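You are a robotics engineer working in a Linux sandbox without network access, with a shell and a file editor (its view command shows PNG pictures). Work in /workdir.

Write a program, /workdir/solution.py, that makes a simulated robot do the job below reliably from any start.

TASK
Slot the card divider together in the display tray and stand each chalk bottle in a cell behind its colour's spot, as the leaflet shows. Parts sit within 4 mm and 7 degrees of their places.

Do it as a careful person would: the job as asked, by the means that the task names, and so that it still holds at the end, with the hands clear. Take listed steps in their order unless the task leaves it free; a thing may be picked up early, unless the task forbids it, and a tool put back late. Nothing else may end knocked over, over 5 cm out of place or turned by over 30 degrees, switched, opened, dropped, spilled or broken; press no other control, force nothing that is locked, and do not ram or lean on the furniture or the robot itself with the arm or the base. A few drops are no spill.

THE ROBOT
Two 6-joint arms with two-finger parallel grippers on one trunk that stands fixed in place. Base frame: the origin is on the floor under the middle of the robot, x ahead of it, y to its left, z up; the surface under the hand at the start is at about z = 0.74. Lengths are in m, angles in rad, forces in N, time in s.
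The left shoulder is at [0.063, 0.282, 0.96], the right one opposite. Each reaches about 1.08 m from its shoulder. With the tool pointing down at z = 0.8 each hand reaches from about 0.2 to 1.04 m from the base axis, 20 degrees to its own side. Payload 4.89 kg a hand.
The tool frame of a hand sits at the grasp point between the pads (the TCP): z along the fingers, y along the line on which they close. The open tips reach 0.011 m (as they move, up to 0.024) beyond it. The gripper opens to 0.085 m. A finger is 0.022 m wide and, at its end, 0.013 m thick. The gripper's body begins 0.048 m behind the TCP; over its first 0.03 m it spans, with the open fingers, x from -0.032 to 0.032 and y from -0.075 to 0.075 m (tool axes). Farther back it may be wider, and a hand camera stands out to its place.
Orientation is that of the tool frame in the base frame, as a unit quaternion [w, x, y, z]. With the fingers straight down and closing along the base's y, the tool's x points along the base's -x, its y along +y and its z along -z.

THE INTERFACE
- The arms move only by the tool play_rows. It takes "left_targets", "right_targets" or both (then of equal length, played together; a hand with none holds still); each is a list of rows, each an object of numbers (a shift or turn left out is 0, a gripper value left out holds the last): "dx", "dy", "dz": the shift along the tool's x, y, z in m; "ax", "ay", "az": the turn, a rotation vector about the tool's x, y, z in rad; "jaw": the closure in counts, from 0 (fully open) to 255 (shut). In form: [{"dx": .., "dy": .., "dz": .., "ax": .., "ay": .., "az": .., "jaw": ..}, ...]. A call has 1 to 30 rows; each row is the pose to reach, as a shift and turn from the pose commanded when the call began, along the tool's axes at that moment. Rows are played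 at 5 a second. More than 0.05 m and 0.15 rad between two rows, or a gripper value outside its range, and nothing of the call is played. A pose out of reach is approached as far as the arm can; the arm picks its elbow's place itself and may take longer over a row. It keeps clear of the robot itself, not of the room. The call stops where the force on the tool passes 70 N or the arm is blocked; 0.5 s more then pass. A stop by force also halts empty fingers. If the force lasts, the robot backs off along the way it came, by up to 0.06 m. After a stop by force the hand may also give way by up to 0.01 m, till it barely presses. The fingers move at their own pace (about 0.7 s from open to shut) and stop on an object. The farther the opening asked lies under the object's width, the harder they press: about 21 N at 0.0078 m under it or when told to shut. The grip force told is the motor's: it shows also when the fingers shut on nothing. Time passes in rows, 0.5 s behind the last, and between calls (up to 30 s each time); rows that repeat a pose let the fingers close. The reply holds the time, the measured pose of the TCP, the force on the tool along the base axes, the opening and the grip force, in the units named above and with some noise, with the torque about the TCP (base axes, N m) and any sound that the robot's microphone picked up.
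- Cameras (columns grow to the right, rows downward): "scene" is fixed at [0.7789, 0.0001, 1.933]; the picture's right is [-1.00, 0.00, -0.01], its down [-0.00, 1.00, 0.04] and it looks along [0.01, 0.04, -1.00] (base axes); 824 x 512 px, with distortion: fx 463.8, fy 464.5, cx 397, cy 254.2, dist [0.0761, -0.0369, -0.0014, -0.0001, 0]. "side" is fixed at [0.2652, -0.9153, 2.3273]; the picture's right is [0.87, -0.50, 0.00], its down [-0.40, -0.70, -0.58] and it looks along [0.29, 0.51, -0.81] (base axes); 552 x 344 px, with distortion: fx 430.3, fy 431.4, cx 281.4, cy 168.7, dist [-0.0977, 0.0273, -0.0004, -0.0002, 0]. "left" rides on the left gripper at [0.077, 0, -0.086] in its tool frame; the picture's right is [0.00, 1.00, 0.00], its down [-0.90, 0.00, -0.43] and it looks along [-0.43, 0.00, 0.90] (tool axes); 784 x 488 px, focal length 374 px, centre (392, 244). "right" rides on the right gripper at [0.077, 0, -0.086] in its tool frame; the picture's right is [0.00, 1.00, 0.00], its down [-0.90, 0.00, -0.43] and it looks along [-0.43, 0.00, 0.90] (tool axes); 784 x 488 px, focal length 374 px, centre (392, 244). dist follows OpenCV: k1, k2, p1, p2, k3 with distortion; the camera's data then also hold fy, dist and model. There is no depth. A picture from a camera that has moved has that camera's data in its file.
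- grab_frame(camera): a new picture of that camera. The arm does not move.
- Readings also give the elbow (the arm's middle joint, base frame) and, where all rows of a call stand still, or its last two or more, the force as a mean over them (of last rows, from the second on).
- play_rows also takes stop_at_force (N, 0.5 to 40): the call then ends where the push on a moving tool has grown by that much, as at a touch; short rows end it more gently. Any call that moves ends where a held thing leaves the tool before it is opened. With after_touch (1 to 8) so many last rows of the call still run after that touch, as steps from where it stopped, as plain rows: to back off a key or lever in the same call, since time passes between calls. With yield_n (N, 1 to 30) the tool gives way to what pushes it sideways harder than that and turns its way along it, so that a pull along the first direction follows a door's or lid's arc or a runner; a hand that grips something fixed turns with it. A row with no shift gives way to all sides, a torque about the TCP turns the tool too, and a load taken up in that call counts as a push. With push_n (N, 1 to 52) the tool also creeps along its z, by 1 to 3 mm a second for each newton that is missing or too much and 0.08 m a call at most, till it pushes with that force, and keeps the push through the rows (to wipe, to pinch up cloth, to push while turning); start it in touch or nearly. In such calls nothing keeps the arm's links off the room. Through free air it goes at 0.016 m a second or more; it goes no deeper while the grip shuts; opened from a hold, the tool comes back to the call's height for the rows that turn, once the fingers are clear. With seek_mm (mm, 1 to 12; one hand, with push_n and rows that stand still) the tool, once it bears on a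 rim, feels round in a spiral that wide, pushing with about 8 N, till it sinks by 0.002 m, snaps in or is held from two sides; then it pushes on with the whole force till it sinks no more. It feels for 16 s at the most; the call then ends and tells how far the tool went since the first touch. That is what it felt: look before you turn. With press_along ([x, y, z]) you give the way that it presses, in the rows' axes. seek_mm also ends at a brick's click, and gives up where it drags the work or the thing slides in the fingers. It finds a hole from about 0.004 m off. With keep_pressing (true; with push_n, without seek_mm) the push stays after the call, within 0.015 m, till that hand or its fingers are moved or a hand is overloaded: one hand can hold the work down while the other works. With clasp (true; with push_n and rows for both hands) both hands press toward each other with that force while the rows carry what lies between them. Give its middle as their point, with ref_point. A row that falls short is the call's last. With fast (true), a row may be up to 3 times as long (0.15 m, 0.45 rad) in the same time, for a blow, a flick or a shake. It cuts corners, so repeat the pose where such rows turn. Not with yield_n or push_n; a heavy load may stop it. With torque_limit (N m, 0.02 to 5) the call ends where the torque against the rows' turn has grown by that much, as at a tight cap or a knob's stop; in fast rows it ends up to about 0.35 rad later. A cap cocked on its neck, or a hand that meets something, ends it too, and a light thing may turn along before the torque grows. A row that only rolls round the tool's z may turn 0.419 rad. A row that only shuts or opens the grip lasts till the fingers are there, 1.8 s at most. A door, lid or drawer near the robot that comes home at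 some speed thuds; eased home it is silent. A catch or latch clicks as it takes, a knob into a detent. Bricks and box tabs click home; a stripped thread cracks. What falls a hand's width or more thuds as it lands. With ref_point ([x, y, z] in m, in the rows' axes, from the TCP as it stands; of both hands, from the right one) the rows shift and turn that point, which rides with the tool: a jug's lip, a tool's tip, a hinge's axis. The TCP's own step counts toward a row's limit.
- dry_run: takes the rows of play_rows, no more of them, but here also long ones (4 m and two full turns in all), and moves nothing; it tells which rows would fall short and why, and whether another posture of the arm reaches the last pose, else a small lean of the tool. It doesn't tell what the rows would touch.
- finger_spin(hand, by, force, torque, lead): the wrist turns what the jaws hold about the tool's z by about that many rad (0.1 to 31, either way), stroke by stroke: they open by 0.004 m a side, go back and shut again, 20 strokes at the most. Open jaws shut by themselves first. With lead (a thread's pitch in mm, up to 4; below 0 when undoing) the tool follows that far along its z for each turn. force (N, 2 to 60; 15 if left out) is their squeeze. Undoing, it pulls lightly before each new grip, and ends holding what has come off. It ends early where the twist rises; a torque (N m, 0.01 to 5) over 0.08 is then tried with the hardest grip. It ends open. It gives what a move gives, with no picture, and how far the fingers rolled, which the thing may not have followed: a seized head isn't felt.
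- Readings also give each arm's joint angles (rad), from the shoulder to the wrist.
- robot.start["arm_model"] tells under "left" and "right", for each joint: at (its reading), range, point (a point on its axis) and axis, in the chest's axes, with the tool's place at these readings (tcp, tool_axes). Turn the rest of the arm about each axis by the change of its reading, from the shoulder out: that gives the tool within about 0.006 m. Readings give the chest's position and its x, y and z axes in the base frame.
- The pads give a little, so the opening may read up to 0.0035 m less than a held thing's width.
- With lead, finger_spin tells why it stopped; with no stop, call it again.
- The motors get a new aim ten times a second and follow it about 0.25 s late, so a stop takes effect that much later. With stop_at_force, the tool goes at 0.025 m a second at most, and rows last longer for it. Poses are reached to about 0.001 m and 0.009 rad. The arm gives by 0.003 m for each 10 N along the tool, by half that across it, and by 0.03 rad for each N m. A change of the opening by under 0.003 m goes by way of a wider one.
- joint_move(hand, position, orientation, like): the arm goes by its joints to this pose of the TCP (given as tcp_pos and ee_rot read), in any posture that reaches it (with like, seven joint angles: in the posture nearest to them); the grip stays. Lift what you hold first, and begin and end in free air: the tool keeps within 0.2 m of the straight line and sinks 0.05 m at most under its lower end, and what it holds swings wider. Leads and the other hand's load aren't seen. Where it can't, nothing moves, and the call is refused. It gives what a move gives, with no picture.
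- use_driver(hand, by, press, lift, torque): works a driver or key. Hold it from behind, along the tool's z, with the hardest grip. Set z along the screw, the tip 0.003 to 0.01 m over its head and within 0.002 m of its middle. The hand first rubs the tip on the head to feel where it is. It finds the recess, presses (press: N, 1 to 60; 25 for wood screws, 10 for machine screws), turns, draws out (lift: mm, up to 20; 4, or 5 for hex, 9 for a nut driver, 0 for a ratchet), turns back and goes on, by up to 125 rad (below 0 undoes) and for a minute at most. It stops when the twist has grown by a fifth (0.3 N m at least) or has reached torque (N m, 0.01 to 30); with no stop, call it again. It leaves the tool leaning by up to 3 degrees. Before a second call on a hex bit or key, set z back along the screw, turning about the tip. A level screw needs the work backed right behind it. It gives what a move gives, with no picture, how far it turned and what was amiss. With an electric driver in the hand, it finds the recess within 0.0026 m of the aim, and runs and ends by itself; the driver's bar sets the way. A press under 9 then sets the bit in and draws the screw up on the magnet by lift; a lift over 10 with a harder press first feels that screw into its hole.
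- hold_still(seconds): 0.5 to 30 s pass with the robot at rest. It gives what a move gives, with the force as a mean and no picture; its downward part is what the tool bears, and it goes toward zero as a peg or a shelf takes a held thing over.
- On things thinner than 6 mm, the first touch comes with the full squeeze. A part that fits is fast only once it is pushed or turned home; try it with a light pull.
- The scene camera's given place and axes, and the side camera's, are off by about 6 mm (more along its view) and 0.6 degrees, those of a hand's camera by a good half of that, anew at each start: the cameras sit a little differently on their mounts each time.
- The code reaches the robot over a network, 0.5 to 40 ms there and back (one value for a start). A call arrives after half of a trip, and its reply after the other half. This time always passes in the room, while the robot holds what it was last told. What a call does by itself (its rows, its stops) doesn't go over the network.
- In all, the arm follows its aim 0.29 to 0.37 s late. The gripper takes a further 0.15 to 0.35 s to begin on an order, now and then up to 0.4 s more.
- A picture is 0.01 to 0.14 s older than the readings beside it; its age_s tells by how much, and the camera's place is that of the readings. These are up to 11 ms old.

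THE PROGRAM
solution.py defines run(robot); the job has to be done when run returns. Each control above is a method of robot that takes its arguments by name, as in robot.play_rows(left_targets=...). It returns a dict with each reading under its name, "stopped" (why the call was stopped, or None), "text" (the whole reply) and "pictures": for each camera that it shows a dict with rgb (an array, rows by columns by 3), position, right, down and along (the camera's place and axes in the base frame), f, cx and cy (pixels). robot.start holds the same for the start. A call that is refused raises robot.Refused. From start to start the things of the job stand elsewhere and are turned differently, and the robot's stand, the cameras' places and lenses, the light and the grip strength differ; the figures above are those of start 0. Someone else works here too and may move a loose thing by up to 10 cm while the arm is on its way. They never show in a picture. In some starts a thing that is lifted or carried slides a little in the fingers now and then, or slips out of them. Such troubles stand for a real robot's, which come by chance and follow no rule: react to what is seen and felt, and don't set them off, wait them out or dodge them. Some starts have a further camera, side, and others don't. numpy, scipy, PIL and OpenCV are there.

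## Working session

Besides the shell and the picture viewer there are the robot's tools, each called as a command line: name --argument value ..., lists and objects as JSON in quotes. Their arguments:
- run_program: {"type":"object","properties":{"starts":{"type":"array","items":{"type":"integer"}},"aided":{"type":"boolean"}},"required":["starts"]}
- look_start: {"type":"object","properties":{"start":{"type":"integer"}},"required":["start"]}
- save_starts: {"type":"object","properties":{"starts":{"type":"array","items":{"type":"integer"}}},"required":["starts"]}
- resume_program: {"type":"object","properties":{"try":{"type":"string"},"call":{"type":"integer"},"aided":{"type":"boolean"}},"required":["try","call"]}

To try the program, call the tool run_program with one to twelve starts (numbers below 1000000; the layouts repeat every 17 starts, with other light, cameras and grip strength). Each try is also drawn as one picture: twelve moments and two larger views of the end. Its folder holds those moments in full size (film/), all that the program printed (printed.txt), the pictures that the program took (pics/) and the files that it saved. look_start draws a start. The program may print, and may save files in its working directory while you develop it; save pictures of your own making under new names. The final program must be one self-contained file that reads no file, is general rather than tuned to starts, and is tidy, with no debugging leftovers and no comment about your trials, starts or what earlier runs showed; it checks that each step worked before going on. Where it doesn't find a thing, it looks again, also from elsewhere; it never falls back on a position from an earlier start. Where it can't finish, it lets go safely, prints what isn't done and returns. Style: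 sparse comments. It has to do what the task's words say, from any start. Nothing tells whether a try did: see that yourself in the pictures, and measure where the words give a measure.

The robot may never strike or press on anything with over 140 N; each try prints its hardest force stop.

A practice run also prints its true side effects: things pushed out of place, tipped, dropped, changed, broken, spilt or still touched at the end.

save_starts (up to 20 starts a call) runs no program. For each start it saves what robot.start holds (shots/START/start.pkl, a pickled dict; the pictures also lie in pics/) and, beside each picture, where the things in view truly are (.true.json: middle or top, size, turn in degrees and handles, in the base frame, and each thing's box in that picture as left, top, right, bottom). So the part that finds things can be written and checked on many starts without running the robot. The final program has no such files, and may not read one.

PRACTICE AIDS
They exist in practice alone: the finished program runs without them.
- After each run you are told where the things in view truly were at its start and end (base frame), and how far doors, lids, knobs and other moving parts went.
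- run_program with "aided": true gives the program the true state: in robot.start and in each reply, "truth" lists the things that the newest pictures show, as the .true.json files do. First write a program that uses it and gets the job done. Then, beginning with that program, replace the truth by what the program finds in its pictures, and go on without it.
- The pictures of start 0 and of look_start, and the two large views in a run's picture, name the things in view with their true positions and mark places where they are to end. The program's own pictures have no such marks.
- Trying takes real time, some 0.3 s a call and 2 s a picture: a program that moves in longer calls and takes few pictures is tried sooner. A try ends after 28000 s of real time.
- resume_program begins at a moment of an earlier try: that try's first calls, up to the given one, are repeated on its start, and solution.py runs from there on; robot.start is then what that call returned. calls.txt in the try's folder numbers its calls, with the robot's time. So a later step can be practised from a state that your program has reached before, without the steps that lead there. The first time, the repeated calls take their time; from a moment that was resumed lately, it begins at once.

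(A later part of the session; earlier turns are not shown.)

View /workdir/v/a.png

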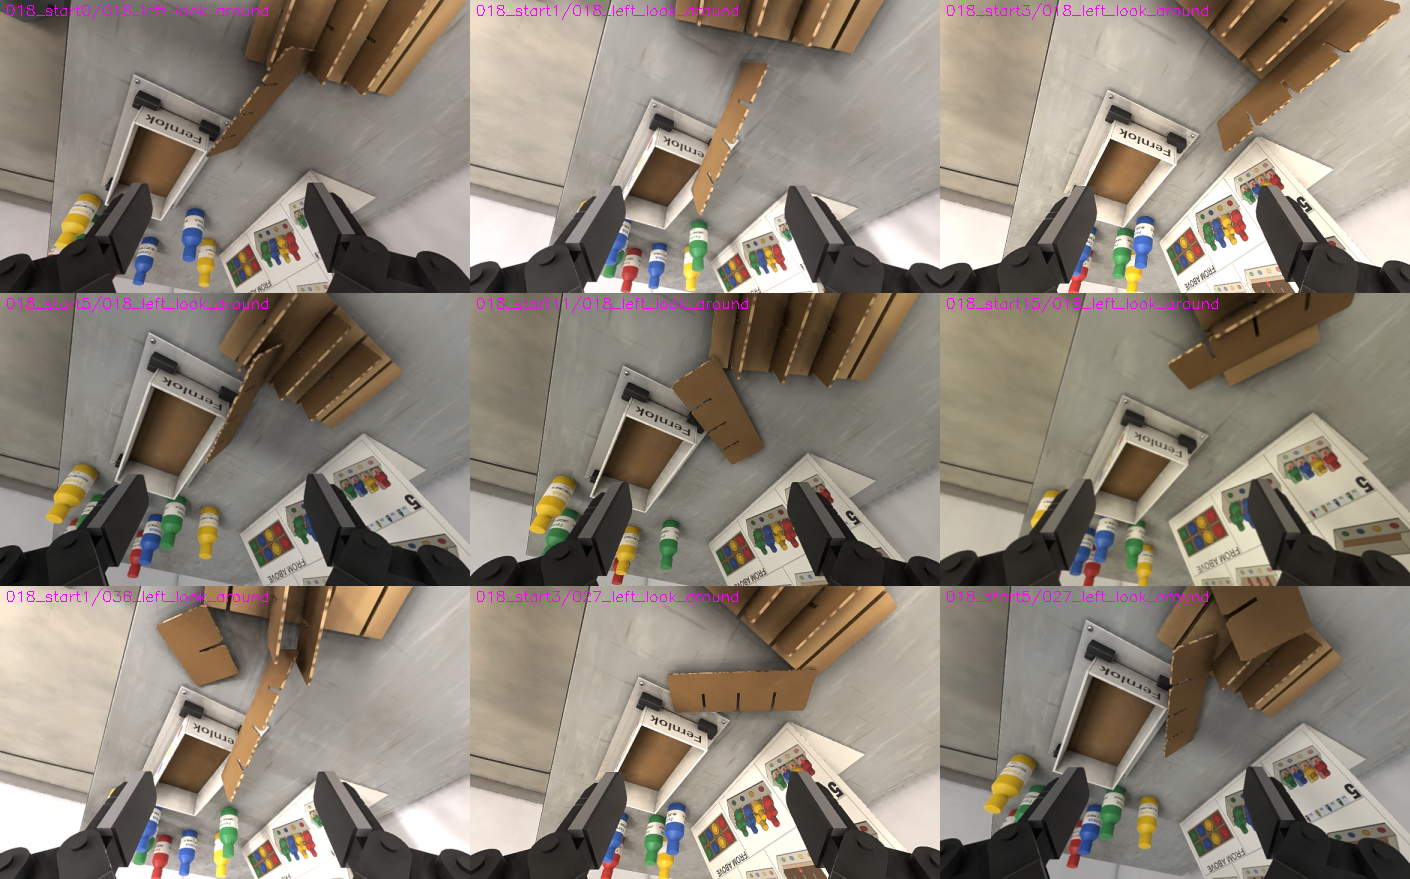

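```bash
cd /workdir && ls && wc -l src/*.py && cat build.sh && cat src/a_base.py src/b_view.py
```

```text
build.sh
dev
montage.py
pics
runs
shots
solution.py
src
start0
v
  117 src/a_base.py
  216 src/b_view.py
  102 src/c_tray.py
   76 src/d_strips.py
  108 src/e_bottles.py
  194 src/g_hand.py
  448 src/h_job.py
 1261 total
#!/bin/sh
cd /workdir; cat src/[a-z]_*.py > solution.py
[ "$1" = dev ] && cat dev/wrap.py >> solution.py
python3 -m pyflakes solution.py 2>/dev/null; python3 -c "import solution"
"""Builds the card divider in the display tray and fills its cells with the chalk bottles."""
import itertools

import cv2
import numpy as np
from scipy.ndimage import gaussian_filter1d
from scipy.spatial.transform import Rotation

UP = np.array([0.0, 0.0, 1.0])
FLIP = np.diag([-1.0, 1.0, -1.0])
LENS = np.array([0.077, 0.0, -0.086])
LENS_AXES = np.array([[0.0, 1.0, 0.0], [-0.90259, 0.0, -0.4305], [-0.4305, 0.0, 0.90259]])

TABLE = 0.74
RIM = 0.804
TRAY_DEPTH = 0.054
TRAY_HALF = np.array([0.052, 0.105])
WALL = 0.003
PITCH = 0.053
CARD = 0.003
STRIP_HEIGHT = 0.07
LONG, SHORT = 0.207, 0.101
GROOVES = (0.0825, -0.0825, -0.0275, 0.0275)
GROOVE_FLOOR = 0.008
BLOCK = np.array([0.22, 0.12, 0.024])
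BODY = 0.0225
# A bottle's parts, as (height, radius).
HEEL = ((0.0, 0.0215), (0.018, BODY))
LABEL = ((0.018, BODY), (0.052, BODY))
SHOULDER = ((0.052, BODY), (0.0705, BODY), (0.085, 0.012))
CAP = ((0.088, 0.0132), (0.1105, 0.0132))
CIRCLE = np.array([(np.cos(a), np.sin(a)) for a in np.linspace(0, 2 * np.pi, 24, endpoint=False)])
COLOURS = ("red", "yellow", "blue", "green")

# Grasps are planned for a point on the pads, this far beyond the TCP.
PAD = 0.012
STRIP_BITE = 0.013
# Any lower, and the pads' ends catch on the cap's lower edge.
CAP_BITE = 0.103
BODY_BITE = 0.058
CARRY = 1.0


def rot(vector):
    return Rotation.from_rotvec(vector).as_matrix()


def rotvec(matrix):
    return Rotation.from_matrix(matrix).as_rotvec()


def unit(v):
    return v / np.maximum(np.linalg.norm(v, axis=-1, keepdims=True), 1e-12)


def wrap(degrees):
    return (degrees + 180) % 360 - 180


def flat(yaw):
    return np.array([np.cos(np.radians(yaw)), np.sin(np.radians(yaw)), 0.0])


def heading(v):
    return np.degrees(np.arctan2(v[1], v[0]))


def turn(yaw):
    return rot(UP * np.radians(yaw))


def at_height(p, z):
    return np.array([p[0], p[1], z])


def box(low, high):
    return np.array(list(itertools.product(*zip(low, high))), float)


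BLEND = np.array([np.kron(np.kron([1 - i, i], [1 - j, j]), [1 - k, k])
                  for i, j, k in itertools.product((0, 0.5, 1), repeat=3)])


def tool(yaw=0.0, lean=0.0, roll=0.0):
    """Tool axes: straight down at zero, the fingers pointing towards yaw when leaning."""
    return Rotation.from_euler("ZYX", [yaw, -lean, roll], degrees=True).as_matrix() @ FLIP


def tool_angles(axes):
    return Rotation.from_matrix(axes @ FLIP).as_euler("ZYX", degrees=True) * [1, -1, 1]


def tcp_for(point, axes):
    return point - PAD * axes[:, 2]


def tip_reach(width):
    return 0.011 + 0.013 * np.sqrt(max(0.0, 1 - (width / 0.0856) ** 2))


def finger_boxes(width):
    """Corners of the pads and the links behind them, in the tool frame."""
    tip, y = tip_reach(width), width / 2
    parts = [box([-0.011, y, tip - 0.038], [0.011, y + 0.014, tip]),
             box([-0.014, y, tip - 0.05], [0.014, y + 0.021, tip - 0.034]),
             box([-0.02, y - 0.004, tip - 0.07], [0.02, y + 0.022, tip - 0.046]),
             box([-0.008, y, tip - 0.062], [0.008, y + 0.04, tip - 0.041]),
             box([-0.015, 0.0, -0.06], [0.015, 0.075, -0.05])]
    return parts + [part * [1, -1, 1] for part in parts]


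def hand_points(tcp, axes, width):
    """Points on the fingers, the camera, the gripper's body and the wrist."""
    camera = LENS + box([-0.023, -0.023, -0.028], [0.023, 0.023, 0.002]) @ LENS_AXES
    parts = np.array(finger_boxes(width)[:-1] + [camera, box([-0.036, -0.04, -0.15], [0.036, 0.04, -0.05]),
                                                 box([-0.05, -0.05, -0.3], [0.05, 0.05, -0.15])])
    return tcp + (BLEND @ parts).reshape(-1, 3) @ axes.T
# Hue as the angle of (log red/green, log blue/green), its leeway, and the least and most chroma.
PAINTS = {"red": (-3, 20, 0.5, 9), "yellow": (-80, 11, 0.65, 9), "green": (-147, 25, 0.35, 9),
          "blue": (127, 25, 0.4, 9), "brown": (-55, 13, 0.22, 0.9)}
OPPONENTS = {"red": (1, -0.5, -0.5), "yellow": (0.5, 0.5, -1), "green": (-0.7, 1, -0.3),
             "blue": (-0.7, -0.3, 1), "brown": (1, 0, -1)}


def camera_axes(picture):
    return Rotation.from_matrix(np.array([picture[k] for k in ("right", "down", "along")], float)).as_matrix()


class View:
    """A hand camera's picture, taken at a tool pose; mount is the camera's offset from its given place."""

    def __init__(self, picture, tcp, axes, width, mount=None):
        self.tcp, self.tool_axes, self.width = tcp, axes, width
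        self.focal = picture["f"]
        self.middle = np.array([picture["cx"], picture["cy"]]) - 0.5
        rgb = np.asarray(picture["rgb"])
        self.shape = rgb.shape[:2]
        self.set_mount(np.zeros(6) if mount is None else mount)
        hidden = self.render([tcp + part @ axes.T for part in finger_boxes(width)])
        grow = 25 if mount is None else 7
        self.free = cv2.dilate(hidden.astype(np.uint8), np.ones((grow, grow), np.uint8)) == 0
        self._balance(cv2.GaussianBlur(rgb.astype(np.float32), (0, 0), 0.7))
        light = self.rgb @ np.array([0.3, 0.4, 0.3], np.float32)
        self.cache = {"light": light, "shade": 40 * np.log(light + 10)}

    def set_mount(self, mount):
        self.mount = np.array(mount)
        self.place = self.tcp + self.tool_axes @ (LENS + mount[:3])
        self.axes = rot(mount[3:]) @ LENS_AXES @ self.tool_axes.T

    def _balance(self, rgb):
        some = np.log(rgb[::4, ::4][self.free[::4, ::4]] + 6)
        some = some[some[:, 1] > np.log(35)] if (some[:, 1] > np.log(35)).any() else some
        tint, cast = some - some[:, 1:2], np.zeros(3)
        for radius in (0.28, 0.15, 0.08):
            grey = np.linalg.norm(tint - cast, axis=1) < radius
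            if grey.sum() > 100:
                cast = np.median(tint[grey], axis=0)
        self.rgb = rgb * (np.exp(-cast) * 110 / np.exp(np.median(some[:, 1]))).astype(np.float32)

    def channel(self, name):
        if name not in self.cache:
            self.cache[name] = self.rgb @ np.array(OPPONENTS[name], np.float32)
        return self.cache[name]

    def mask(self, paint):
        if "hue" not in self.cache:
            log = np.log(cv2.GaussianBlur(self.rgb, (0, 0), 0.8) + 6)
            a, b = log[..., 0] - log[..., 1], log[..., 2] - log[..., 1]
            self.cache["hue"] = np.degrees(np.arctan2(b, a)), np.hypot(a, b)
        if ("mask", paint) not in self.cache:
            hue, chroma = self.cache["hue"]
            aim, leeway, least, most = PAINTS[paint]
            found = (np.abs(wrap(hue - aim)) < leeway) & (chroma > least) & (chroma < most) & self.free
            speck = np.ones((3, 3), np.uint8)
            self.cache["mask", paint] = cv2.morphologyEx(found.astype(np.uint8), cv2.MORPH_OPEN, speck) > 0
        return self.cache["mask", paint]

    def votes(self, paint):
        """1 where the colour shows, -1 where it doesn't, 0 where another bottle or a finger may hide it."""
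        if ("votes", paint) not in self.cache:
            others = np.any([self.mask(other) for other in COLOURS if other != paint], axis=0)
            votes = np.where(self.mask(paint), 1.0, np.where(others | ~self.free, 0.0, -1.0))
            self.cache["votes", paint] = cv2.GaussianBlur(votes.astype(np.float32), (0, 0), 1.5)
        return self.cache["votes", paint]

    def pixel(self, points):
        local = (np.asarray(points) - self.place) @ self.axes.T
        return local[..., :2] / np.maximum(local[..., 2:], 0.005) * self.focal + self.middle

    def rays(self, pixels):
        xy = (np.asarray(pixels, float) - self.middle) / self.focal
        return unit(np.concatenate([xy, np.ones_like(xy[..., :1])], axis=-1) @ self.axes)

    def on_level(self, pixels, z):
        rays = self.rays(pixels)
        return self.place + rays * (z - self.place[2]) / np.minimum(rays[..., 2:], -1e-3)

    def sees(self, points, border=3):
        u, v = np.moveaxis(np.rint(self.pixel(points)).astype(int), -1, 0)
        rows, columns = self.shape
        inside = (u >= border) & (u < columns - border) & (v >= border) & (v < rows - border)
        return inside & self.free[np.clip(v, 0, rows - 1), np.clip(u, 0, columns - 1)]

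    def sample(self, image, pixels):
        pixels = np.asarray(pixels, np.float32)
        grid = pixels.reshape(len(pixels), -1, 2)
        values = cv2.remap(np.asarray(image, np.float32), grid, None, cv2.INTER_LINEAR, borderMode=cv2.BORDER_REPLICATE)
        return values.reshape(pixels.shape[:-1])

    def render(self, bodies, shrink=1, window=None):
        """The silhouette of convex bodies, each given by its corners."""
        left, top, right, bottom = window or (0, 0, -(-self.shape[1] // shrink), -(-self.shape[0] // shrink))
        image = np.zeros((bottom - top, right - left), np.uint8)
        for corners in bodies:
            pixels = np.clip(self.pixel(corners) / shrink - (left, top), -4000, 4000)
            cv2.fillConvexPoly(image, cv2.convexHull(np.rint(pixels * 16).astype(np.int32)), 1, shift=4)
        return image > 0

    def blobs(self, paint, least_area, z, bridge=1):
        """Patches of a colour, each with its pixels and where they would lie at height z."""
        mask = self.mask(paint)
        count, labels = cv2.connectedComponents(cv2.dilate(mask.astype(np.uint8), np.ones((bridge, bridge), np.uint8)))
        labels[~mask] = 0
        found = []
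        for label in np.flatnonzero(np.bincount(labels.ravel(), minlength=count) > 20):
            if label:
                pixels = np.argwhere(labels == label)[:, ::-1]
                points = self.on_level(pixels, z)
                middle = np.median(points, axis=0)
                area = len(pixels) * (np.linalg.norm(middle - self.place) / self.focal) ** 2
                if area > least_area and 0.4 < middle[0] < 1.35 and abs(middle[1]) < 0.9:
                    found.append((labels == label, points))
        return found


class Edge:
    """Model points on an edge, with the channel that is higher towards the inner points."""

    def __init__(self, view, points, tangents, inner, channel, usable=True):
        self.view, self.channel = view, channel
        self.pixels = view.pixel(points)
        self.points, self.tangents, self.inner, self.usable = points, tangents, inner, usable

    def response(self, grid, along, normals):
        image = self.view.channel(self.channel)
        ahead, behind = (np.mean([self.view.sample(image, grid + (k * along + side * normals)[:, None])
                                  for k in (-1.5, 0, 1.5)], axis=0) for side in (0.5, -0.5))
        return (ahead - behind - 1.5) / 4

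    def search(self, reach):
        """Where the edge lies near each point, its normal, how clear it is and whether it should show."""
        view = self.view
        along = unit(view.pixel(self.points + 1e-4 * self.tangents) - self.pixels)
        normals = along[:, ::-1] * [1, -1]
        normals *= np.where(np.sum(normals * (view.pixel(self.inner) - self.pixels), axis=1) < 0, -1, 1)[:, None]
        steps = np.arange(-reach - 0.5, reach + 0.51, 0.5)
        value = self.response(self.pixels[:, None] + steps[:, None] * normals[:, None], along, normals)
        peaks = (value[:, 1:-1] >= value[:, :-2]) & (value[:, 1:-1] >= value[:, 2:])
        score = value[:, 1:-1] * peaks * np.exp(-0.5 * (steps[1:-1] / reach) ** 2)
        best, rows = score.argmax(axis=1) + 1, np.arange(len(value))
        before, top, after = (value[rows, best + k] for k in (-1, 0, 1))
        offset = steps[best] + 0.25 * np.clip((before - after) / np.minimum(before - 2 * top + after, -1e-6), -1, 1)
        wanted = view.sees(self.points) & self.usable
        weight = np.clip(top, 0, 1) * (score.max(axis=1) > 0) * wanted
        return self.pixels + offset[:, None] * normals, normals, weight, wanted


class Crest(Edge):
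    """Points a millimetre apart along a card's cut edge, which is known by its stripes."""

    def response(self, grid, along, normals):
        view = self.view
        width = np.abs(np.sum((view.pixel(self.inner) - self.pixels) * normals, axis=1))
        shade = np.mean([view.sample(view.channel("shade"), grid + (k * width[:, None] * normals)[:, None])
                         for k in np.linspace(-0.4, 0.4, 5)], axis=0) / 40
        ripple = gaussian_filter1d(shade, 0.6, axis=0) - gaussian_filter1d(shade, 2.5, axis=0)
        seen = (view.sees(self.points) & self.usable)[:, None]
        energy = gaussian_filter1d(np.minimum(np.abs(ripple), 0.15) * seen, 6, axis=0)
        return (energy - 0.015) / 0.02


def line(a, b, count, trim=0.04):
    points = a + np.linspace(trim, 1 - trim, count)[:, None] * (b - a)
    return points, np.tile(unit(b - a), (count, 1))


def fit_edges(model, guess, spread, reaches):
    """Moves the parameters till model(parameters) lies on the pictures' edges.

    Gives the parameters, their standard errors and the share of the visible edge points that agree.
    """
    guess, spread = np.array(guess, float), np.array(spread, float)
    x = guess.copy()
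    for reach in reaches:
        marks, normals, weight, wanted = (np.concatenate(part) for part in zip(*[e.search(reach) for e in model(x)]))

        def misses(at):
            return np.sum((np.concatenate([e.pixels for e in model(at)]) - marks) * normals, axis=1)

        start = misses(x)
        slopes = np.stack([(misses(x + 0.01 * step) - start) / 0.01 for step in np.diag(spread)], axis=1)
        change, miss = np.zeros(len(x)), start
        for scale in np.geomspace(reach, max(0.5, reach / 6), 6):
            trust = weight / (1 + (miss / scale) ** 2) ** 2
            normal = slopes.T @ (slopes * trust[:, None]) + np.eye(len(x))
            change = -np.linalg.solve(normal, slopes.T @ (trust * start) + (x - guess) / spread)
            miss = start + slopes @ change
        x = x + change * spread
    agreeing = np.sum((np.abs(miss) < 1.2) & (weight > 0.1)) / max(wanted.sum(), 12)
    return x, np.sqrt(np.diag(np.linalg.inv(normal))) * spread, agreeing


def climb(score, start, steps, halvings=3):
    x, steps = np.array(start, float), np.array(steps, float)
    best = score(x)
    for _ in range(halvings + 1):
        for _ in range(25):
            before = best
            for step in np.vstack([np.diag(steps), -np.diag(steps)]):
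                value = score(x + step)
                if value > best:
                    x, best = x + step, value
            if best == before:
                break
        steps = steps / 2
    return best, x


def overlap(a, b):
    return np.count_nonzero(a & b) / max(np.count_nonzero(a | b), 1)
```

```bash
cd /workdir && cat src/g_hand.py
```

```text
class Trouble(Exception):
    """Something that stops the job."""


class Lost(Exception):
    """The held thing has left the fingers."""


class Hand:
    """One arm. Rows count from the commanded pose, which a Kalman filter tracks as the aim."""

    SCATTER = np.diag([0.0006] * 3 + [0.0025] * 3) ** 2

    def __init__(self, robot, side, readings):
        self.robot, self.side, self.readings = robot, side, readings
        self.sign = 1 if side == "left" else -1
        self.shoulder = np.array([0.06, 0.42 * self.sign, 0.96])
        self.mount, self.skews = None, []
        self.holding, self.source = False, None
        self.reset_aim()

    @property
    def tcp(self):
        return np.array(self.readings[self.side + "_tcp_pos"], float)

    @property
    def axes(self):
        return Rotation.from_quat(np.roll(self.readings[self.side + "_ee_rot"], -1)).as_matrix()

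    @property
    def width(self):
        return self.readings[self.side + "_grip_width"]

    def bearing(self, p):
        """The heading of the arm's plane when its wrist is over p."""
        v = p - self.shoulder
        return heading(v) + self.sign * np.degrees(np.arcsin(min(1.0, 0.134 / np.hypot(v[0], v[1]))))

    def slack(self, tcp, axes):
        """How much farther the arm could stretch in this pose; -1 where its wrist can't turn so."""
        wrist = tcp - 0.242 * axes[:, 2]
        out = flat(self.bearing(wrist))
        link = np.cross(axes[:, 2], np.cross(UP, out))
        if np.linalg.norm(link) < 0.5 or -axes[:, 0] @ unit(link) < np.cos(np.radians(168)):
            return -1.0
        v = wrist - 0.1 * unit(link) - self.shoulder
        return 0.816 - np.hypot(v @ out, v[2])

    def drawn_in(self, tcp, axes):
        for _ in range(40):
            if -1 < self.slack(tcp, axes) < 0.006:
                tcp = tcp - 0.004 * flat(self.bearing(tcp))
        return tcp

    def reset_aim(self):
        self.aim, self.aim_axes, self.doubt = self.tcp, self.axes, self.SCATTER.copy()

    def _shift_aim(self, tcp, axes):
        shift, angle = tcp - self.aim, np.linalg.norm(rotvec(axes @ self.aim_axes.T))
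        carry = np.eye(6)
        carry[:3, 3:] = np.cross(np.eye(3), shift).T
        way = np.linalg.norm(shift) + 0.2 * angle
        self.doubt = carry @ self.doubt @ carry.T + np.diag([0.001 * way] * 3 + [0.002 * way] * 3) ** 2
        self.aim, self.aim_axes = tcp, axes

    def _correct_aim(self):
        gain = self.doubt @ np.linalg.inv(self.doubt + self.SCATTER)
        change = gain @ np.concatenate([self.tcp - self.aim, rotvec(self.axes @ self.aim_axes.T)])
        self.aim, self.aim_axes = self.aim + change[:3], rot(change[3:]) @ self.aim_axes
        self.doubt = self.doubt - gain @ self.doubt

    def _in_steps(self, poses):
        """The poses, with more between them where a step is too long for a row."""
        steps = [(self.aim, self.aim_axes)]
        for tcp, axes in poses:
            start, before = steps[-1]
            spin = rotvec(axes @ before.T)
            count = 1 + int(max(np.linalg.norm(tcp - start) / 0.045, np.linalg.norm(spin) / 0.145))
            steps += [(start + s * (tcp - start), rot(s * spin) @ before) for s in np.arange(1, count + 1) / count]
        return steps[1:]

    def _play(self, poses, jaw=None, touch=None):
        """Plays up to 30 poses; tells whether they were played out without a touch."""
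        rows = []
        for tcp, axes in poses:
            values = np.concatenate([(tcp - self.aim) @ self.aim_axes, rotvec(self.aim_axes.T @ axes)])
            rows.append(dict(zip(("dx", "dy", "dz", "ax", "ay", "az"), values.tolist())))
            if jaw is not None:
                rows[-1]["jaw"] = float(np.clip(255 * (1 - jaw / 0.0855), 0, 255))
        options = {} if touch is None else {"stop_at_force": touch}
        reply = self.robot.play_rows(**{self.side + "_targets": rows}, **options)
        self.readings.update(reply)
        stopped = reply["stopped"] or ""
        touched = "as much as was asked" in stopped
        if touched:
            way = unit(poses[-1][0] - self.aim)
            self._shift_aim(self.aim + way * ((self.tcp - self.aim) @ way), self.aim_axes)
            self.doubt[:3, :3] += np.outer(way, way) * 0.001 ** 2
        elif stopped or ("out of reach" in reply["text"] and np.linalg.norm(self.tcp - poses[-1][0]) > 0.003):
            self.reset_aim()
        else:
            self._shift_aim(*poses[-1])
        if self.holding and ("left the tool" in stopped or self.width < 0.001):
            self.holding = False
            raise Lost
        if stopped and not touched and "left the tool" not in stopped:
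            raise Trouble(f"the {self.side} arm was stopped: {stopped}")
        return not stopped

    def go(self, tcp, axes=None, jaw=None, step=0.03, rest=2, touch=None):
        """Moves along a line; with touch (N), tells whether it got there without meeting anything."""
        start, axes = self.aim, self.aim_axes if axes is None else axes
        ends = [tool_angles(self.aim_axes), tool_angles(axes)]
        for angles, p in zip(ends, (start, tcp)):
            angles[0] = self.bearing(p) + wrap(angles[0] - self.bearing(p))
        length = max(np.linalg.norm(tcp - start) / step, np.abs(ends[1] - ends[0]).sum() / 7.5, 0.5)
        if touch is None:
            shares = np.linspace(0, 1, int(np.ceil(1.5 * length)) + 1)[1:-1]
            shares = shares ** 2 * (3 - 2 * shares)
        else:
            shares = np.linspace(0, 1, int(np.ceil(length)) + 1)[1:-1]
        poses = [(start + s * (tcp - start), tool(*(ends[0] + s * (ends[1] - ends[0])))) for s in shares]
        poses = [(self.drawn_in(*pose), pose[1]) for pose in poses] + [(tcp, axes)] * (1 + rest)
        while poses:
            poses = self._in_steps(poses)
            if not self._play(poses[:30], jaw, touch):
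                return False
            poses = poses[30:]
        if rest and length > 1 and np.linalg.norm(self.readings[self.side + "_force"]) < 3:
            self._correct_aim()
        return True

    def travel(self, tcp, axes, jaw=None, level=0.92):
        """Goes up to the level, across and down."""
        if self.aim[2] < level - 0.005:
            self.go(self.drawn_in(at_height(self.aim, level), self.aim_axes), rest=0)
        if tcp[2] < level - 0.005:
            self.go(self.drawn_in(at_height(tcp, level), axes), axes, jaw, rest=0)
        self.go(tcp, axes, jaw)

    def rise(self, by, step=0.02):
        self.go(self.drawn_in(self.aim + by * UP, self.aim_axes), step=step, rest=0)

    def park(self):
        self.travel(np.array([0.62, 0.45 * self.sign, 1.04]), tool(), level=0.98)

    def settle(self, tcp, direction):
        """Trims the pose along a direction; small turns find a finer step than the joints' own."""
        axes = self.aim_axes
        for tilt in (0, 1, -1, 2, -2, 0):
            miss = (tcp - self.tcp) @ direction
            if abs(miss) < 0.0004:
                break
            self.go(self.aim + 0.7 * miss * direction, rot(0.002 * tilt * direction) @ axes, rest=1)

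    def set_jaw(self, width):
        self.holding = False
        self._play([(self.aim, self.aim_axes)] * 2, width)

    def grip(self, least, most):
        """Shuts the fingers and tells whether they hold something of such a width."""
        self.set_jaw(0.0)
        self.holding, self.source = least < self.width < most, (self.aim, self.aim_axes)
        return self.holding

    def release(self):
        self.set_jaw(min(self.width + 0.011, 0.085))

    def put_back(self):
        """Sets the held thing down where it was taken."""
        tcp, axes = self.source
        self.travel(tcp + 0.04 * UP, axes, level=CARRY)
        self.go(tcp - 0.004 * UP, step=0.004, touch=4)
        self.release()
        self.rise(0.07)

    def look(self):
        # The camera's given axes are finer than the tool's reading, but are skewed against it.
        picture = self.robot.grab_frame(camera=self.side)["pictures"][self.side]
        axes = camera_axes(picture).T @ LENS_AXES
        self.skews.append(rotvec(self.axes @ axes.T))
        return View(picture, self.tcp, rot(np.mean(self.skews, axis=0)) @ axes, self.width, self.mount)

    def look_at(self, target, distance, yaw=0.0, lean=0.0):
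        """A view with the target clear of the fingers; the tool leans outwards where the arm is too short."""
        for extra in range(0, 49, 6):
            axes = rot(np.cross(flat(self.bearing(target)), UP) * np.radians(extra)) @ tool(yaw, lean)
            tcp = target - axes @ (LENS + distance * np.array([-0.25, 0.0, 0.968]))
            if self.slack(tcp, axes) > 0.015:
                break
        self.travel(self.drawn_in(at_height(tcp, max(tcp[2], 0.885)), axes), axes, 0.085)
        return self.look()
```

```bash
cd /workdir && cat src/h_job.py
```

```text
class Job:
    def __init__(self, robot):
        readings = dict(robot.start)
        self.left, self.right = Hand(robot, "left", readings), Hand(robot, "right", readings)
        self.tray = self.spots = self.block = None
        self.grooves, self.divider, self.slotted = [0, 1, 2, 3], {}, []
        self.bottles, self.cells, self.vacated = [], {}, []

    def do(self):
        self.left.park()
        self.measure_tray()
        self.set_long_strip()
        for slot in (1, 0, -1):
            self.set_short_strip(slot)
        self.true_up_divider()
        self.left.park()
        for row in (0, 1):
            self.fill_row(row)
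        self.check_cells()

    def undone(self):
        strips = [f"{4 - len(self.slotted)} of the 4 strips"] if len(self.slotted) < 4 else []
        return strips + ([f"{8 - len(self.cells)} of the 8 bottles"] if len(self.cells) < 8 else [])

    def clear_hands(self):
        for hand in (self.left, self.right):
            try:
                if hand.holding and np.linalg.norm(hand.aim - hand.source[0]) > 0.01:
                    hand.put_back()
                elif hand.holding or hand.aim[2] < 0.88:
                    hand.release()
                hand.park()
            except (Trouble, Lost, hand.robot.Refused):
                print(f"The {hand.side} hand could not be taken clear.")

    def feel_down(self, hand, tcp, enough, nudges, force=5):
        """Lowers the tool to tcp, and tries beside it (mm) while it meets something more than enough above."""
        for nudge in nudges:
            goal = tcp + self.tray.axes @ [*nudge, 0] / 1000
            if np.any(nudge):
                hand.go(at_height(goal, hand.aim[2] + 0.004), step=0.003, rest=1)
            if hand.go(goal, step=0.004, touch=force) or hand.tcp[2] < tcp[2] + enough:
                return True
        return False

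    # The tray

    def measure_tray(self):
        for target in ((0.8, -0.1), (0.8, 0.08), (0.8, -0.28), (0.95, -0.05), (0.65, -0.05)):
            tray = find_tray(self.right.look_at(np.array([*target, RIM]), 0.34))
            if tray:
                break
        else:
            raise Trouble("the tray was not found")
        groups = []
        for hand in (self.right, self.left):
            views = []
            for extra in (0.0, 0.04):
                poses = ((0, 12, 0.22, 0.08), (0, 12, 0.22, -0.08), (70 * hand.sign, -10, 0.26, 0),
                         (-60 * hand.sign, -10, 0.26, 0), (-115 * hand.sign, -15, 0.26, 0))
                views += [hand.look_at(tray.point(0, aside), distance + extra, yaw, lean)
                          for yaw, lean, distance, aside in poses]
                fitted = calibrate(tray, [views])
                if fitted:
                    break
            else:
                raise Trouble(f"the {hand.side} camera could not be matched to the tray")
            tray = fitted
            groups.append(views)
            hand.park()
        self.tray = calibrate(tray, groups) or tray
        self.right.mount, self.left.mount = (views[0].mount for views in groups)
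        self.spots = read_spots(self.tray, sum(groups, []))
        if not self.spots:
            self.spots = read_spots(self.tray, [self.left.look_at(self.tray.point(-0.055, 0, -0.03), 0.24, 0, 35)])
        if not self.spots:
            raise Trouble("the colour spots could not be read")

    # The divider

    def seat(self, slot):
        """The place of the short strip in a slot (1, 0, -1 from the left), or of the long strip (None)."""
        top = self.tray.point(0, (slot or 0) * PITCH, STRIP_HEIGHT - TRAY_DEPTH)
        return Strip(LONG, *top, self.tray.yaw - 90) if slot is None else Strip(SHORT, *top, self.tray.yaw)

    def search_block(self):
        for target in ((0.82, 0.3), (0.8, 0.48), (0.9, 0.15), (0.7, 0.2), (0.97, 0.4)):
            self.block = find_block(self.left.look_at(np.array([*target, TABLE]), 0.42), self.grooves, self.tray)
            if self.block:
                return
        raise Trouble("the block with the strips was not found")

    def block_unmoved(self, view, leeway):
        before, self.block = self.block, find_block(view, self.grooves, self.tray, self.block)
        return self.block and np.abs(self.block.corners() - before.corners()).max() < leeway

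    def strip_grasp(self, strip, seat, leans):
        """The tool's angles that suit both the strip's place in the block and its seat."""
        def cost(angles):
            axes, later = tool(*angles), tool(seat.yaw, angles[1])
            tcp = tcp_for(strip.point(0, 0, -STRIP_BITE), axes)
            slack = min(self.left.slack(tcp, axes), self.left.slack(tcp + 0.1 * UP, axes),
                        self.left.slack(tcp_for(seat.top + 0.09 * UP, later), later))
            return angles[1] + 3 * abs(angles[2]) + 20000 * max(0.0, 0.011 - slack)

        return min(itertools.product((strip.yaw, strip.yaw + 180), leans, (0, -3, 3, -6, 6, -9, 9)), key=cost)

    def take_strip(self, seat, leans):
        """Lifts the next strip from the block; gives the tool's pose that would put it in its seat."""
        hand, groove = self.left, self.grooves[0]
        for _ in range(6):
            if not self.block:
                self.search_block()
            face = hand.look_at(self.block.strip(groove).top, 0.15 if groove else 0.19, self.block.yaw, 5)
            if not self.block_unmoved(face, 0.02):
                continue
            usual = self.block.strip(groove)
            strip = fit_strip(usual, [face], [0.006, 0.006, 0.001, 2, 1], (26, 14, 8, 4, 3))
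            if not strip:
                self.block = None
                continue
            # A strip that leans in its groove is gripped over the groove, so that the fingers right it.
            aside = (strip.top - usual.top) @ usual.axes[:, 1]
            yaw, lean, roll = self.strip_grasp(strip, seat, leans)
            axes = tool(yaw, lean, roll)
            tcp = tcp_for(strip.point(0, np.clip(aside, -0.0015, 0.0015) - aside, -STRIP_BITE), axes)
            hand.travel(hand.drawn_in(tcp + 0.06 * UP, axes), axes, 0.032)
            edge_on = hand.look()
            if not self.block_unmoved(edge_on, 0.006):
                continue
            strip = fit_strip(strip, [face, edge_on], [0.002, 0.002, 0.001, 1, 2], (6, 4, 3)) or strip
            if hand.go(tcp, step=0.006, touch=5):
                offset = (strip.top - hand.tcp) @ hand.axes * [1, 0, 1]
                later = tool(seat.yaw, tool_angles(hand.axes)[1] - strip.pitch * np.cos(np.radians(yaw - strip.yaw)))
                if hand.grip(0.0012, 0.006):
                    hand.rise(0.1)
                    return seat.top - later @ offset, later
            hand.set_jaw(0.03)
        raise Trouble("no strip could be taken from the block")

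    def carry_strip(self, seat, leans, lower):
        """Takes a strip to its seat and lowers it there, beginning anew if it slips away or jams."""
        for _ in range(4):
            try:
                tcp, axes = self.take_strip(seat, leans)
                self.left.travel(tcp + self.tray.axes @ [0, 0.07, 0.1], axes, level=0.915)
                self.left.go(tcp + 0.1 * UP)
                if lower(tcp):
                    self.grooves.pop(0)
                    return
                self.left.put_back()
            except Lost:
                self.left.rise(0.04)
        raise Trouble("a strip could not be brought to its place")

    def set_long_strip(self):
        left, right, seat = self.left, self.right, self.seat(None)
        nudges = [(0, y) for y in (0, 2, -2, 4, -4, 6, -6)]
        self.carry_strip(seat, (20, 25, 30), lambda tcp: self.feel_down(left, tcp - 0.004 * UP, 0.028, nudges, 4))
        left.source = left.aim, left.aim_axes
        # It can't stand alone, so the right hand holds it until a short strip crosses it.
        axes = tool(self.tray.yaw + 90)
        tcp = tcp_for(seat.point(0.085, 0, -0.01), axes)
        right.travel(tcp + 0.07 * UP, axes, 0.022)
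        if not right.go(tcp, step=0.006, touch=5):
            raise Trouble("the long strip is not where it was set down")
        right.settle(tcp, self.tray.axes[:, 0])
        right.set_jaw(0.007)
        left.set_jaw(0.016)
        if not right.grip(0.0012, 0.006):
            raise Trouble("the right hand missed the long strip")
        left.rise(0.06)
        self.slotted.append(None)

    def see_divider(self, slots, views):
        """The strips of these slots as they stand; None for one that doesn't show."""
        def clear_of_hand(points):
            return np.linalg.norm(points - self.right.tcp, axis=1) > 0.04

        for slot in slots:
            self.divider[slot] = fit_strip(self.divider.get(slot) or self.seat(slot), views,
                                           [0.002, 0.003, 0.0005 * len(views) ** 2, 3, 0.5], (16, 8, 4, 3), clear_of_hand)
        return [self.divider[slot] for slot in slots]

    def set_short_strip(self, slot):
        left, right, seat = self.left, self.right, self.seat(slot)
        for yaw, aside in ((0, 0.03), (-25, 0.05), (20, 0.06)):
            long, = self.see_divider([None], [left.look_at(seat.point(0, aside), 0.17, yaw, 5)])
            if long:
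                break
        else:
            raise Trouble("the long strip doesn't stand in the tray")
        shift = np.clip((long.point(-slot * PITCH) - seat.top) @ self.tray.axes, -0.002, 0.002)
        seat = Strip(SHORT, *(seat.top + self.tray.axes @ (shift * [0.5, 1, 0])), seat.yaw)

        def lower(tcp):
            nudges = [(0, 0), (1.5, 0), (-1.5, 0), (0, 1.5), (0, -1.5), (3, 0), (-3, 0), (4.5, 0), (-4.5, 0)]
            if not self.feel_down(left, tcp + 0.048 * UP, 0.002, nudges):
                return False
            if right.holding:
                right.set_jaw(0.006)
            return self.feel_down(left, at_height(left.aim, tcp[2] + 0.028), 0.003, nudges[:7], 7)

        self.carry_strip(seat, (0, 10, 15, 20, 25, 30, 35), lower)
        left.set_jaw(0.012)
        left.rise(0.03)
        if not self.press(seat.top):
            raise Trouble("a short strip would not go down in its slot")
        self.slotted.append(slot)
        if slot == 1:
            right.set_jaw(0.018)
            right.rise(0.06)
            right.park()

    def press(self, point):
        """Pushes the divider down there with the shut fingertips; tells whether it is flush."""
        hand = self.left
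        hand.set_jaw(0.0)
        tcp = point - tip_reach(0) * hand.aim_axes[:, 2] + 0.011 * abs(hand.aim_axes[2, 0]) * UP
        hand.go(at_height(tcp, hand.aim[2]), rest=0)
        for force in (5, 10, 18):
            hand.go(tcp - 0.006 * UP, step=0.003, touch=force)
            flush = hand.tcp[2] < tcp[2] + 0.0015
            hand.rise(0.06 if flush else 0.004)
            if flush:
                return True
        return False

    def true_up_divider(self):
        """Measures the divider; pinches a strip that stands askew into line and presses one that stands high."""
        hand, slots, middle = self.left, [None, 1, 0, -1], self.seat(None).top
        for attempt in range(4):
            views = [hand.look_at(middle, 0.22, 10 * attempt, 5), hand.look_at(middle, 0.24, -60, -5)]
            self.tray = refit_tray(self.tray, views)
            strips = self.see_divider(slots, views)
            if not all(strips):
                continue
            faults = []
            for seat, strip in zip(map(self.seat, slots), strips):
                for along in (0.024 - seat.length / 2, seat.length / 2 - 0.024):
                    _, aside, high = (strip.point(along) - seat.point(along)) @ seat.axes
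                    if abs(aside) > 0.0028 or high > 0.0025 or abs(wrap(strip.yaw - seat.yaw)) > 4:
                        faults.append((seat, along, high))
            if not faults:
                return
            for seat, along, high in faults:
                point = seat.point(along, 0, -0.002)
                axes = next((a for a in (tool(seat.yaw, lean) for lean in (0, 10, 20))
                             if hand.slack(point + 0.07 * UP, a) > 0.012), tool(seat.yaw, 30))
                hand.travel(tcp_for(point, axes) + 0.06 * UP, axes, 0.02)
                if hand.go(tcp_for(point, axes), step=0.005, touch=5):
                    hand.set_jaw(0.0)
                    hand.set_jaw(0.012)
                hand.rise(0.04)
                if high > 0.0025:
                    self.press(seat.point(along))
        raise Trouble("the divider doesn't sit true in the tray")

    # The bottles

    def survey_bottles(self, wide=False):
        targets = [(0.72, -0.22), (0.72, -0.48), (0.93, -0.48), (0.93, -0.22)]
        if wide:
            targets += [(0.85, 0.0), (0.62, -0.05), (0.6, -0.35), (0.75, -0.68), (1.02, -0.35)]
        views = [self.right.look_at(np.array([x, y, TABLE + 0.07]), 0.38, 0, 30 * max(0.0, x - 0.72)) for x, y in targets]
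        self.bottles = [bottle for paint in COLOURS for bottle in find_bottles(views, paint, self.tray)]

    def strain(self, point, axes, width, bottle, lift):
        """A cost for gripping the point so: for being near the end of the reach and for crowding other things."""
        hand, tcp = self.right, tcp_for(point, axes)
        slack = min(hand.slack(tcp, axes), hand.slack(tcp + lift * UP, axes) + 0.005)
        points = hand_points(tcp, axes, width)
        over_tray = np.all(np.abs(self.tray.local(points)[:, :2]) < TRAY_HALF + 0.012, axis=1)
        room = [(points[:, 2] - np.where(over_tray, self.seat(None).top[2], TABLE - 0.006)).min()]
        room += [other.distance(points) for other in self.bottles + list(self.cells.values()) if other is not bottle]
        return 8000 * max(0.0, 0.015 - slack) + 3000 * max(0.0, 0.01 - min(room))

    def best_turn(self, point, lean, width, bottle, lift, swings=range(-90, 91, 15)):
        """The least strain at this lean, and the tool's axes for it."""
        options = [(swing, tool(self.right.bearing(point) + swing, lean)) for swing in swings]
        return min(((0.1 * abs(swing) + self.strain(point, axes, width, bottle, lift), axes) for swing, axes in options),
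                   key=lambda option: option[0])

    def cap_grasp(self, bottle, foot):
        """The tool's axes for taking the bottle by its cap and for standing it on foot."""
        plans = [(lean, self.best_turn(bottle.point(CAP_BITE), lean, 0.048, bottle, 0.14),
                  self.best_turn(foot + CAP_BITE * UP, lean, 0.038, bottle, 0.12))
                 for lean in (0, 10, 15, 20, 25, 30, 35, 40)]
        _, taking, setting = min(plans, key=lambda plan: plan[0] + plan[1][0] + plan[2][0])
        return taking[1], setting[1]

    def take_bottle(self, bottle, foot):
        """Grips the bottle if it is still about there; gives the tool's pose that would stand it on foot."""
        hand = self.right
        for _ in range(3):
            axes, later = self.cap_grasp(bottle, foot)
            hand.travel(hand.drawn_in(tcp_for(bottle.point(CAP_BITE), axes) + 0.06 * UP, axes), axes, 0.085, 0.93)
            if self.tray.covers(bottle.foot):
                break
            view = hand.look()
            seen = refit_bottle(bottle, [view])
            if min(seen.shares([view]), default=0) < 0.85:
                return None
            moved, bottle.foot = np.linalg.norm(seen.foot - bottle.foot), seen.foot
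            if moved < 0.01:
                break
        tcp = tcp_for(bottle.point(CAP_BITE), axes)
        hand.go(tcp + 0.045 * UP, jaw=0.04 if self.tray.covers(bottle.foot) else 0.048)
        if hand.go(tcp, step=0.006, touch=4):
            offset = (bottle.foot - hand.tcp) @ hand.axes * [1, 0, 1]
            if hand.grip(0.022, 0.031):
                return foot - later @ offset, later
        hand.set_jaw(0.044)
        return None

    def cell_floor(self, row, column):
        """The middle of a cell between the walls and the strips as they stand."""
        middle = self.tray.cell(row, column)
        for slot in (None, 2 - column, 1 - column):
            if slot in self.divider:
                strip, seat = self.divider[slot], self.seat(slot)
                along, across = (middle - seat.top) @ seat.axes[:, 0], seat.axes[:, 1]
                middle = middle + 0.4 * ((strip.point(along) - seat.point(along)) @ across) * across
        return middle

    def inspect_cell(self, cell, views):
        """Notes the bottle that stands in the cell, if any; tells whether it stands in the middle."""
        middle = self.tray.cell(*cell)
        self.cells.pop(cell, None)
        bottle = bottle_in_cell(Bottle(self.spots[cell[1]], middle), views)
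        if bottle and np.linalg.norm(bottle.foot - middle) < 0.012:
            self.cells[cell] = bottle
        return cell in self.cells and np.linalg.norm(bottle.foot - middle) < 0.0028

    def stand_in_cell(self, bottle, cell):
        """One try at it, from the table or from elsewhere in the cell; tells whether it stands in the middle."""
        hand, foot = self.right, self.cell_floor(*cell)
        try:
            pose = self.take_bottle(bottle, foot)
            if not pose:
                self.bottles = []
                return False
            tcp, axes = pose
            if bottle in self.bottles:
                hand.rise(CARRY - hand.aim[2], 0.025)
                hand.go(hand.drawn_in(at_height(tcp, CARRY), axes), axes)
                hand.go(tcp + 0.1 * UP)
            else:
                hand.go(tcp + 0.005 * UP, axes, step=0.002)
            nudges = [(0, 0)] + [r * flat(yaw)[:2] for r in (2.5, 5) for yaw in (0, 180, 90, 270)]
            if not self.feel_down(hand, tcp - 0.005 * UP, 0.035, nudges, 4):
                hand.put_back()
                return False
            hand.release()
            hand.rise(0.04)
            hand.go(hand.drawn_in(tcp + 0.075 * UP, axes), jaw=0.06)
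            if bottle in self.bottles:
                self.bottles.remove(bottle)
                self.vacated.append(bottle.foot)
            if self.inspect_cell(cell, [hand.look()]) or cell in self.cells:
                return np.linalg.norm(self.cells[cell].foot - self.tray.cell(*cell)) < 0.0028
        except Lost:
            self.vacated.append(at_height(bottle.foot, TABLE))
        self.bottles = []
        return self.inspect_cell(cell, [hand.look_at(foot + 0.1 * UP, 0.18)])

    def fill_row(self, row):
        """Standing bottles go first, which leaves more room for righting a fallen one."""
        todo, surveys = [(row, column) for column in range(4)], 0
        for _ in range(24):
            options = [(cell, self.cells[cell]) for cell in todo if cell in self.cells]
            options = options or [(cell, b) for cell in todo for b in self.bottles if b.paint == self.spots[cell[1]]]
            if options:
                cell, bottle = min(options, key=lambda o: (not o[1].standing, o[1].foot[0]))
                surveys = 0
                if not bottle.standing:
                    self.right_bottle(bottle)
                elif self.stand_in_cell(bottle, cell):
                    todo.remove(cell)
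            elif surveys < 3:
                self.survey_bottles(wide=surveys > 0)
                surveys += 1
            else:
                raise Trouble(f"no {self.spots[todo[0][1]]} bottle was found")
            if not todo:
                return
        raise Trouble("a bottle could not be brought to its cell")

    def right_bottle(self, bottle):
        """Stands a fallen bottle up on a free place, or first lays it there so that the arm can."""
        hand = self.right
        self.bottles.remove(bottle)
        views = [hand.look_at(bottle.point(0.055), 0.24, hand.bearing(bottle.foot) + swing) for swing in (0, -30)]
        bottle = refit_bottle(bottle, views)
        if min(bottle.shares(views), default=0) < 0.7:
            self.bottles = []
            return
        point, yaw = bottle.point(BODY_BITE), heading(bottle.axis)
        plans = []
        for tilt, side, roll in itertools.product((55, 50, 45, 40, 20, 0, -15), (1, -1), range(-30, 31, 10)):
            axes = rot(np.radians(roll) * bottle.axis) @ tool(yaw + 90 - 90 * side, -side * tilt)
            cost = self.strain(point, axes, 0.064, bottle, 0.1) + 0.4 * abs(roll) + (55 - tilt) / 3 + 25 * (tilt < 40)
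            plans.append((cost, tilt, side, axes))
        cost, tilt, side, axes = min(plans, key=lambda plan: plan[0])
        if cost > 120:
            raise Trouble(f"a fallen {bottle.paint} bottle is out of reach")
        upright, lean = tilt >= 40, side * (90 - tilt) if tilt >= 40 else -side * tilt
        places = []
        for place in self.vacated + [at_height(point, TABLE)]:
            goal = place + (BODY_BITE if upright else BODY) * UP
            strain, later = self.best_turn(goal, lean, 0.064, bottle, 0.1,
                                           range(-150, 151, 15) if upright else [-45 - 90 * side])
            crowd = min([np.linalg.norm(place - b.point(0.05)) for b in self.bottles + list(self.cells.values())] + [0.16])
            places.append((strain + 1000 * (0.16 - crowd) + 200 * np.linalg.norm(place[:2] - (0.74, -0.36)), goal, later))
        _, goal, later = min(places, key=lambda option: option[0])
        tcp = tcp_for(point, axes)
        hand.travel(hand.drawn_in(tcp + 0.08 * UP, axes), axes, 0.064, 0.96)
        try:
            if hand.go(tcp, step=0.005, touch=4) and hand.grip(0.038, 0.05):
                hand.travel(tcp_for(goal, later) + 0.03 * UP, later, level=0.95)
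                hand.go(tcp_for(goal, later) - 0.008 * UP, step=0.003, touch=3)
            hand.set_jaw(0.066)
            hand.go(hand.aim - 0.05 * hand.aim_axes[:, 2] + 0.02 * UP, step=0.015, rest=0)
        except Lost:
            pass
        self.bottles = []

    def check_cells(self):
        hand = self.right
        for column in range(4):
            target = (self.tray.cell(0, column) + self.tray.cell(1, column)) / 2 + 0.1 * UP
            view = hand.look_at(target, 0.17, 0, -10)
            for cell in ((0, column), (1, column)):
                if not self.inspect_cell(cell, [view]):
                    if not any(cell in self.cells and self.stand_in_cell(self.cells[cell], cell) for _ in range(2)):
                        raise Trouble(f"a {self.spots[column]} bottle doesn't stand in the middle of its cell")


def run(robot):
    job = Job(robot)
    try:
        job.do()
        print("The divider is built and all bottles stand in their cells.")
    except (Trouble, Lost, robot.Refused) as trouble:
        print(f"Not finished: {trouble}. Still to place: {' and '.join(job.undone()) or 'nothing'}.")
    job.clear_hands()
```

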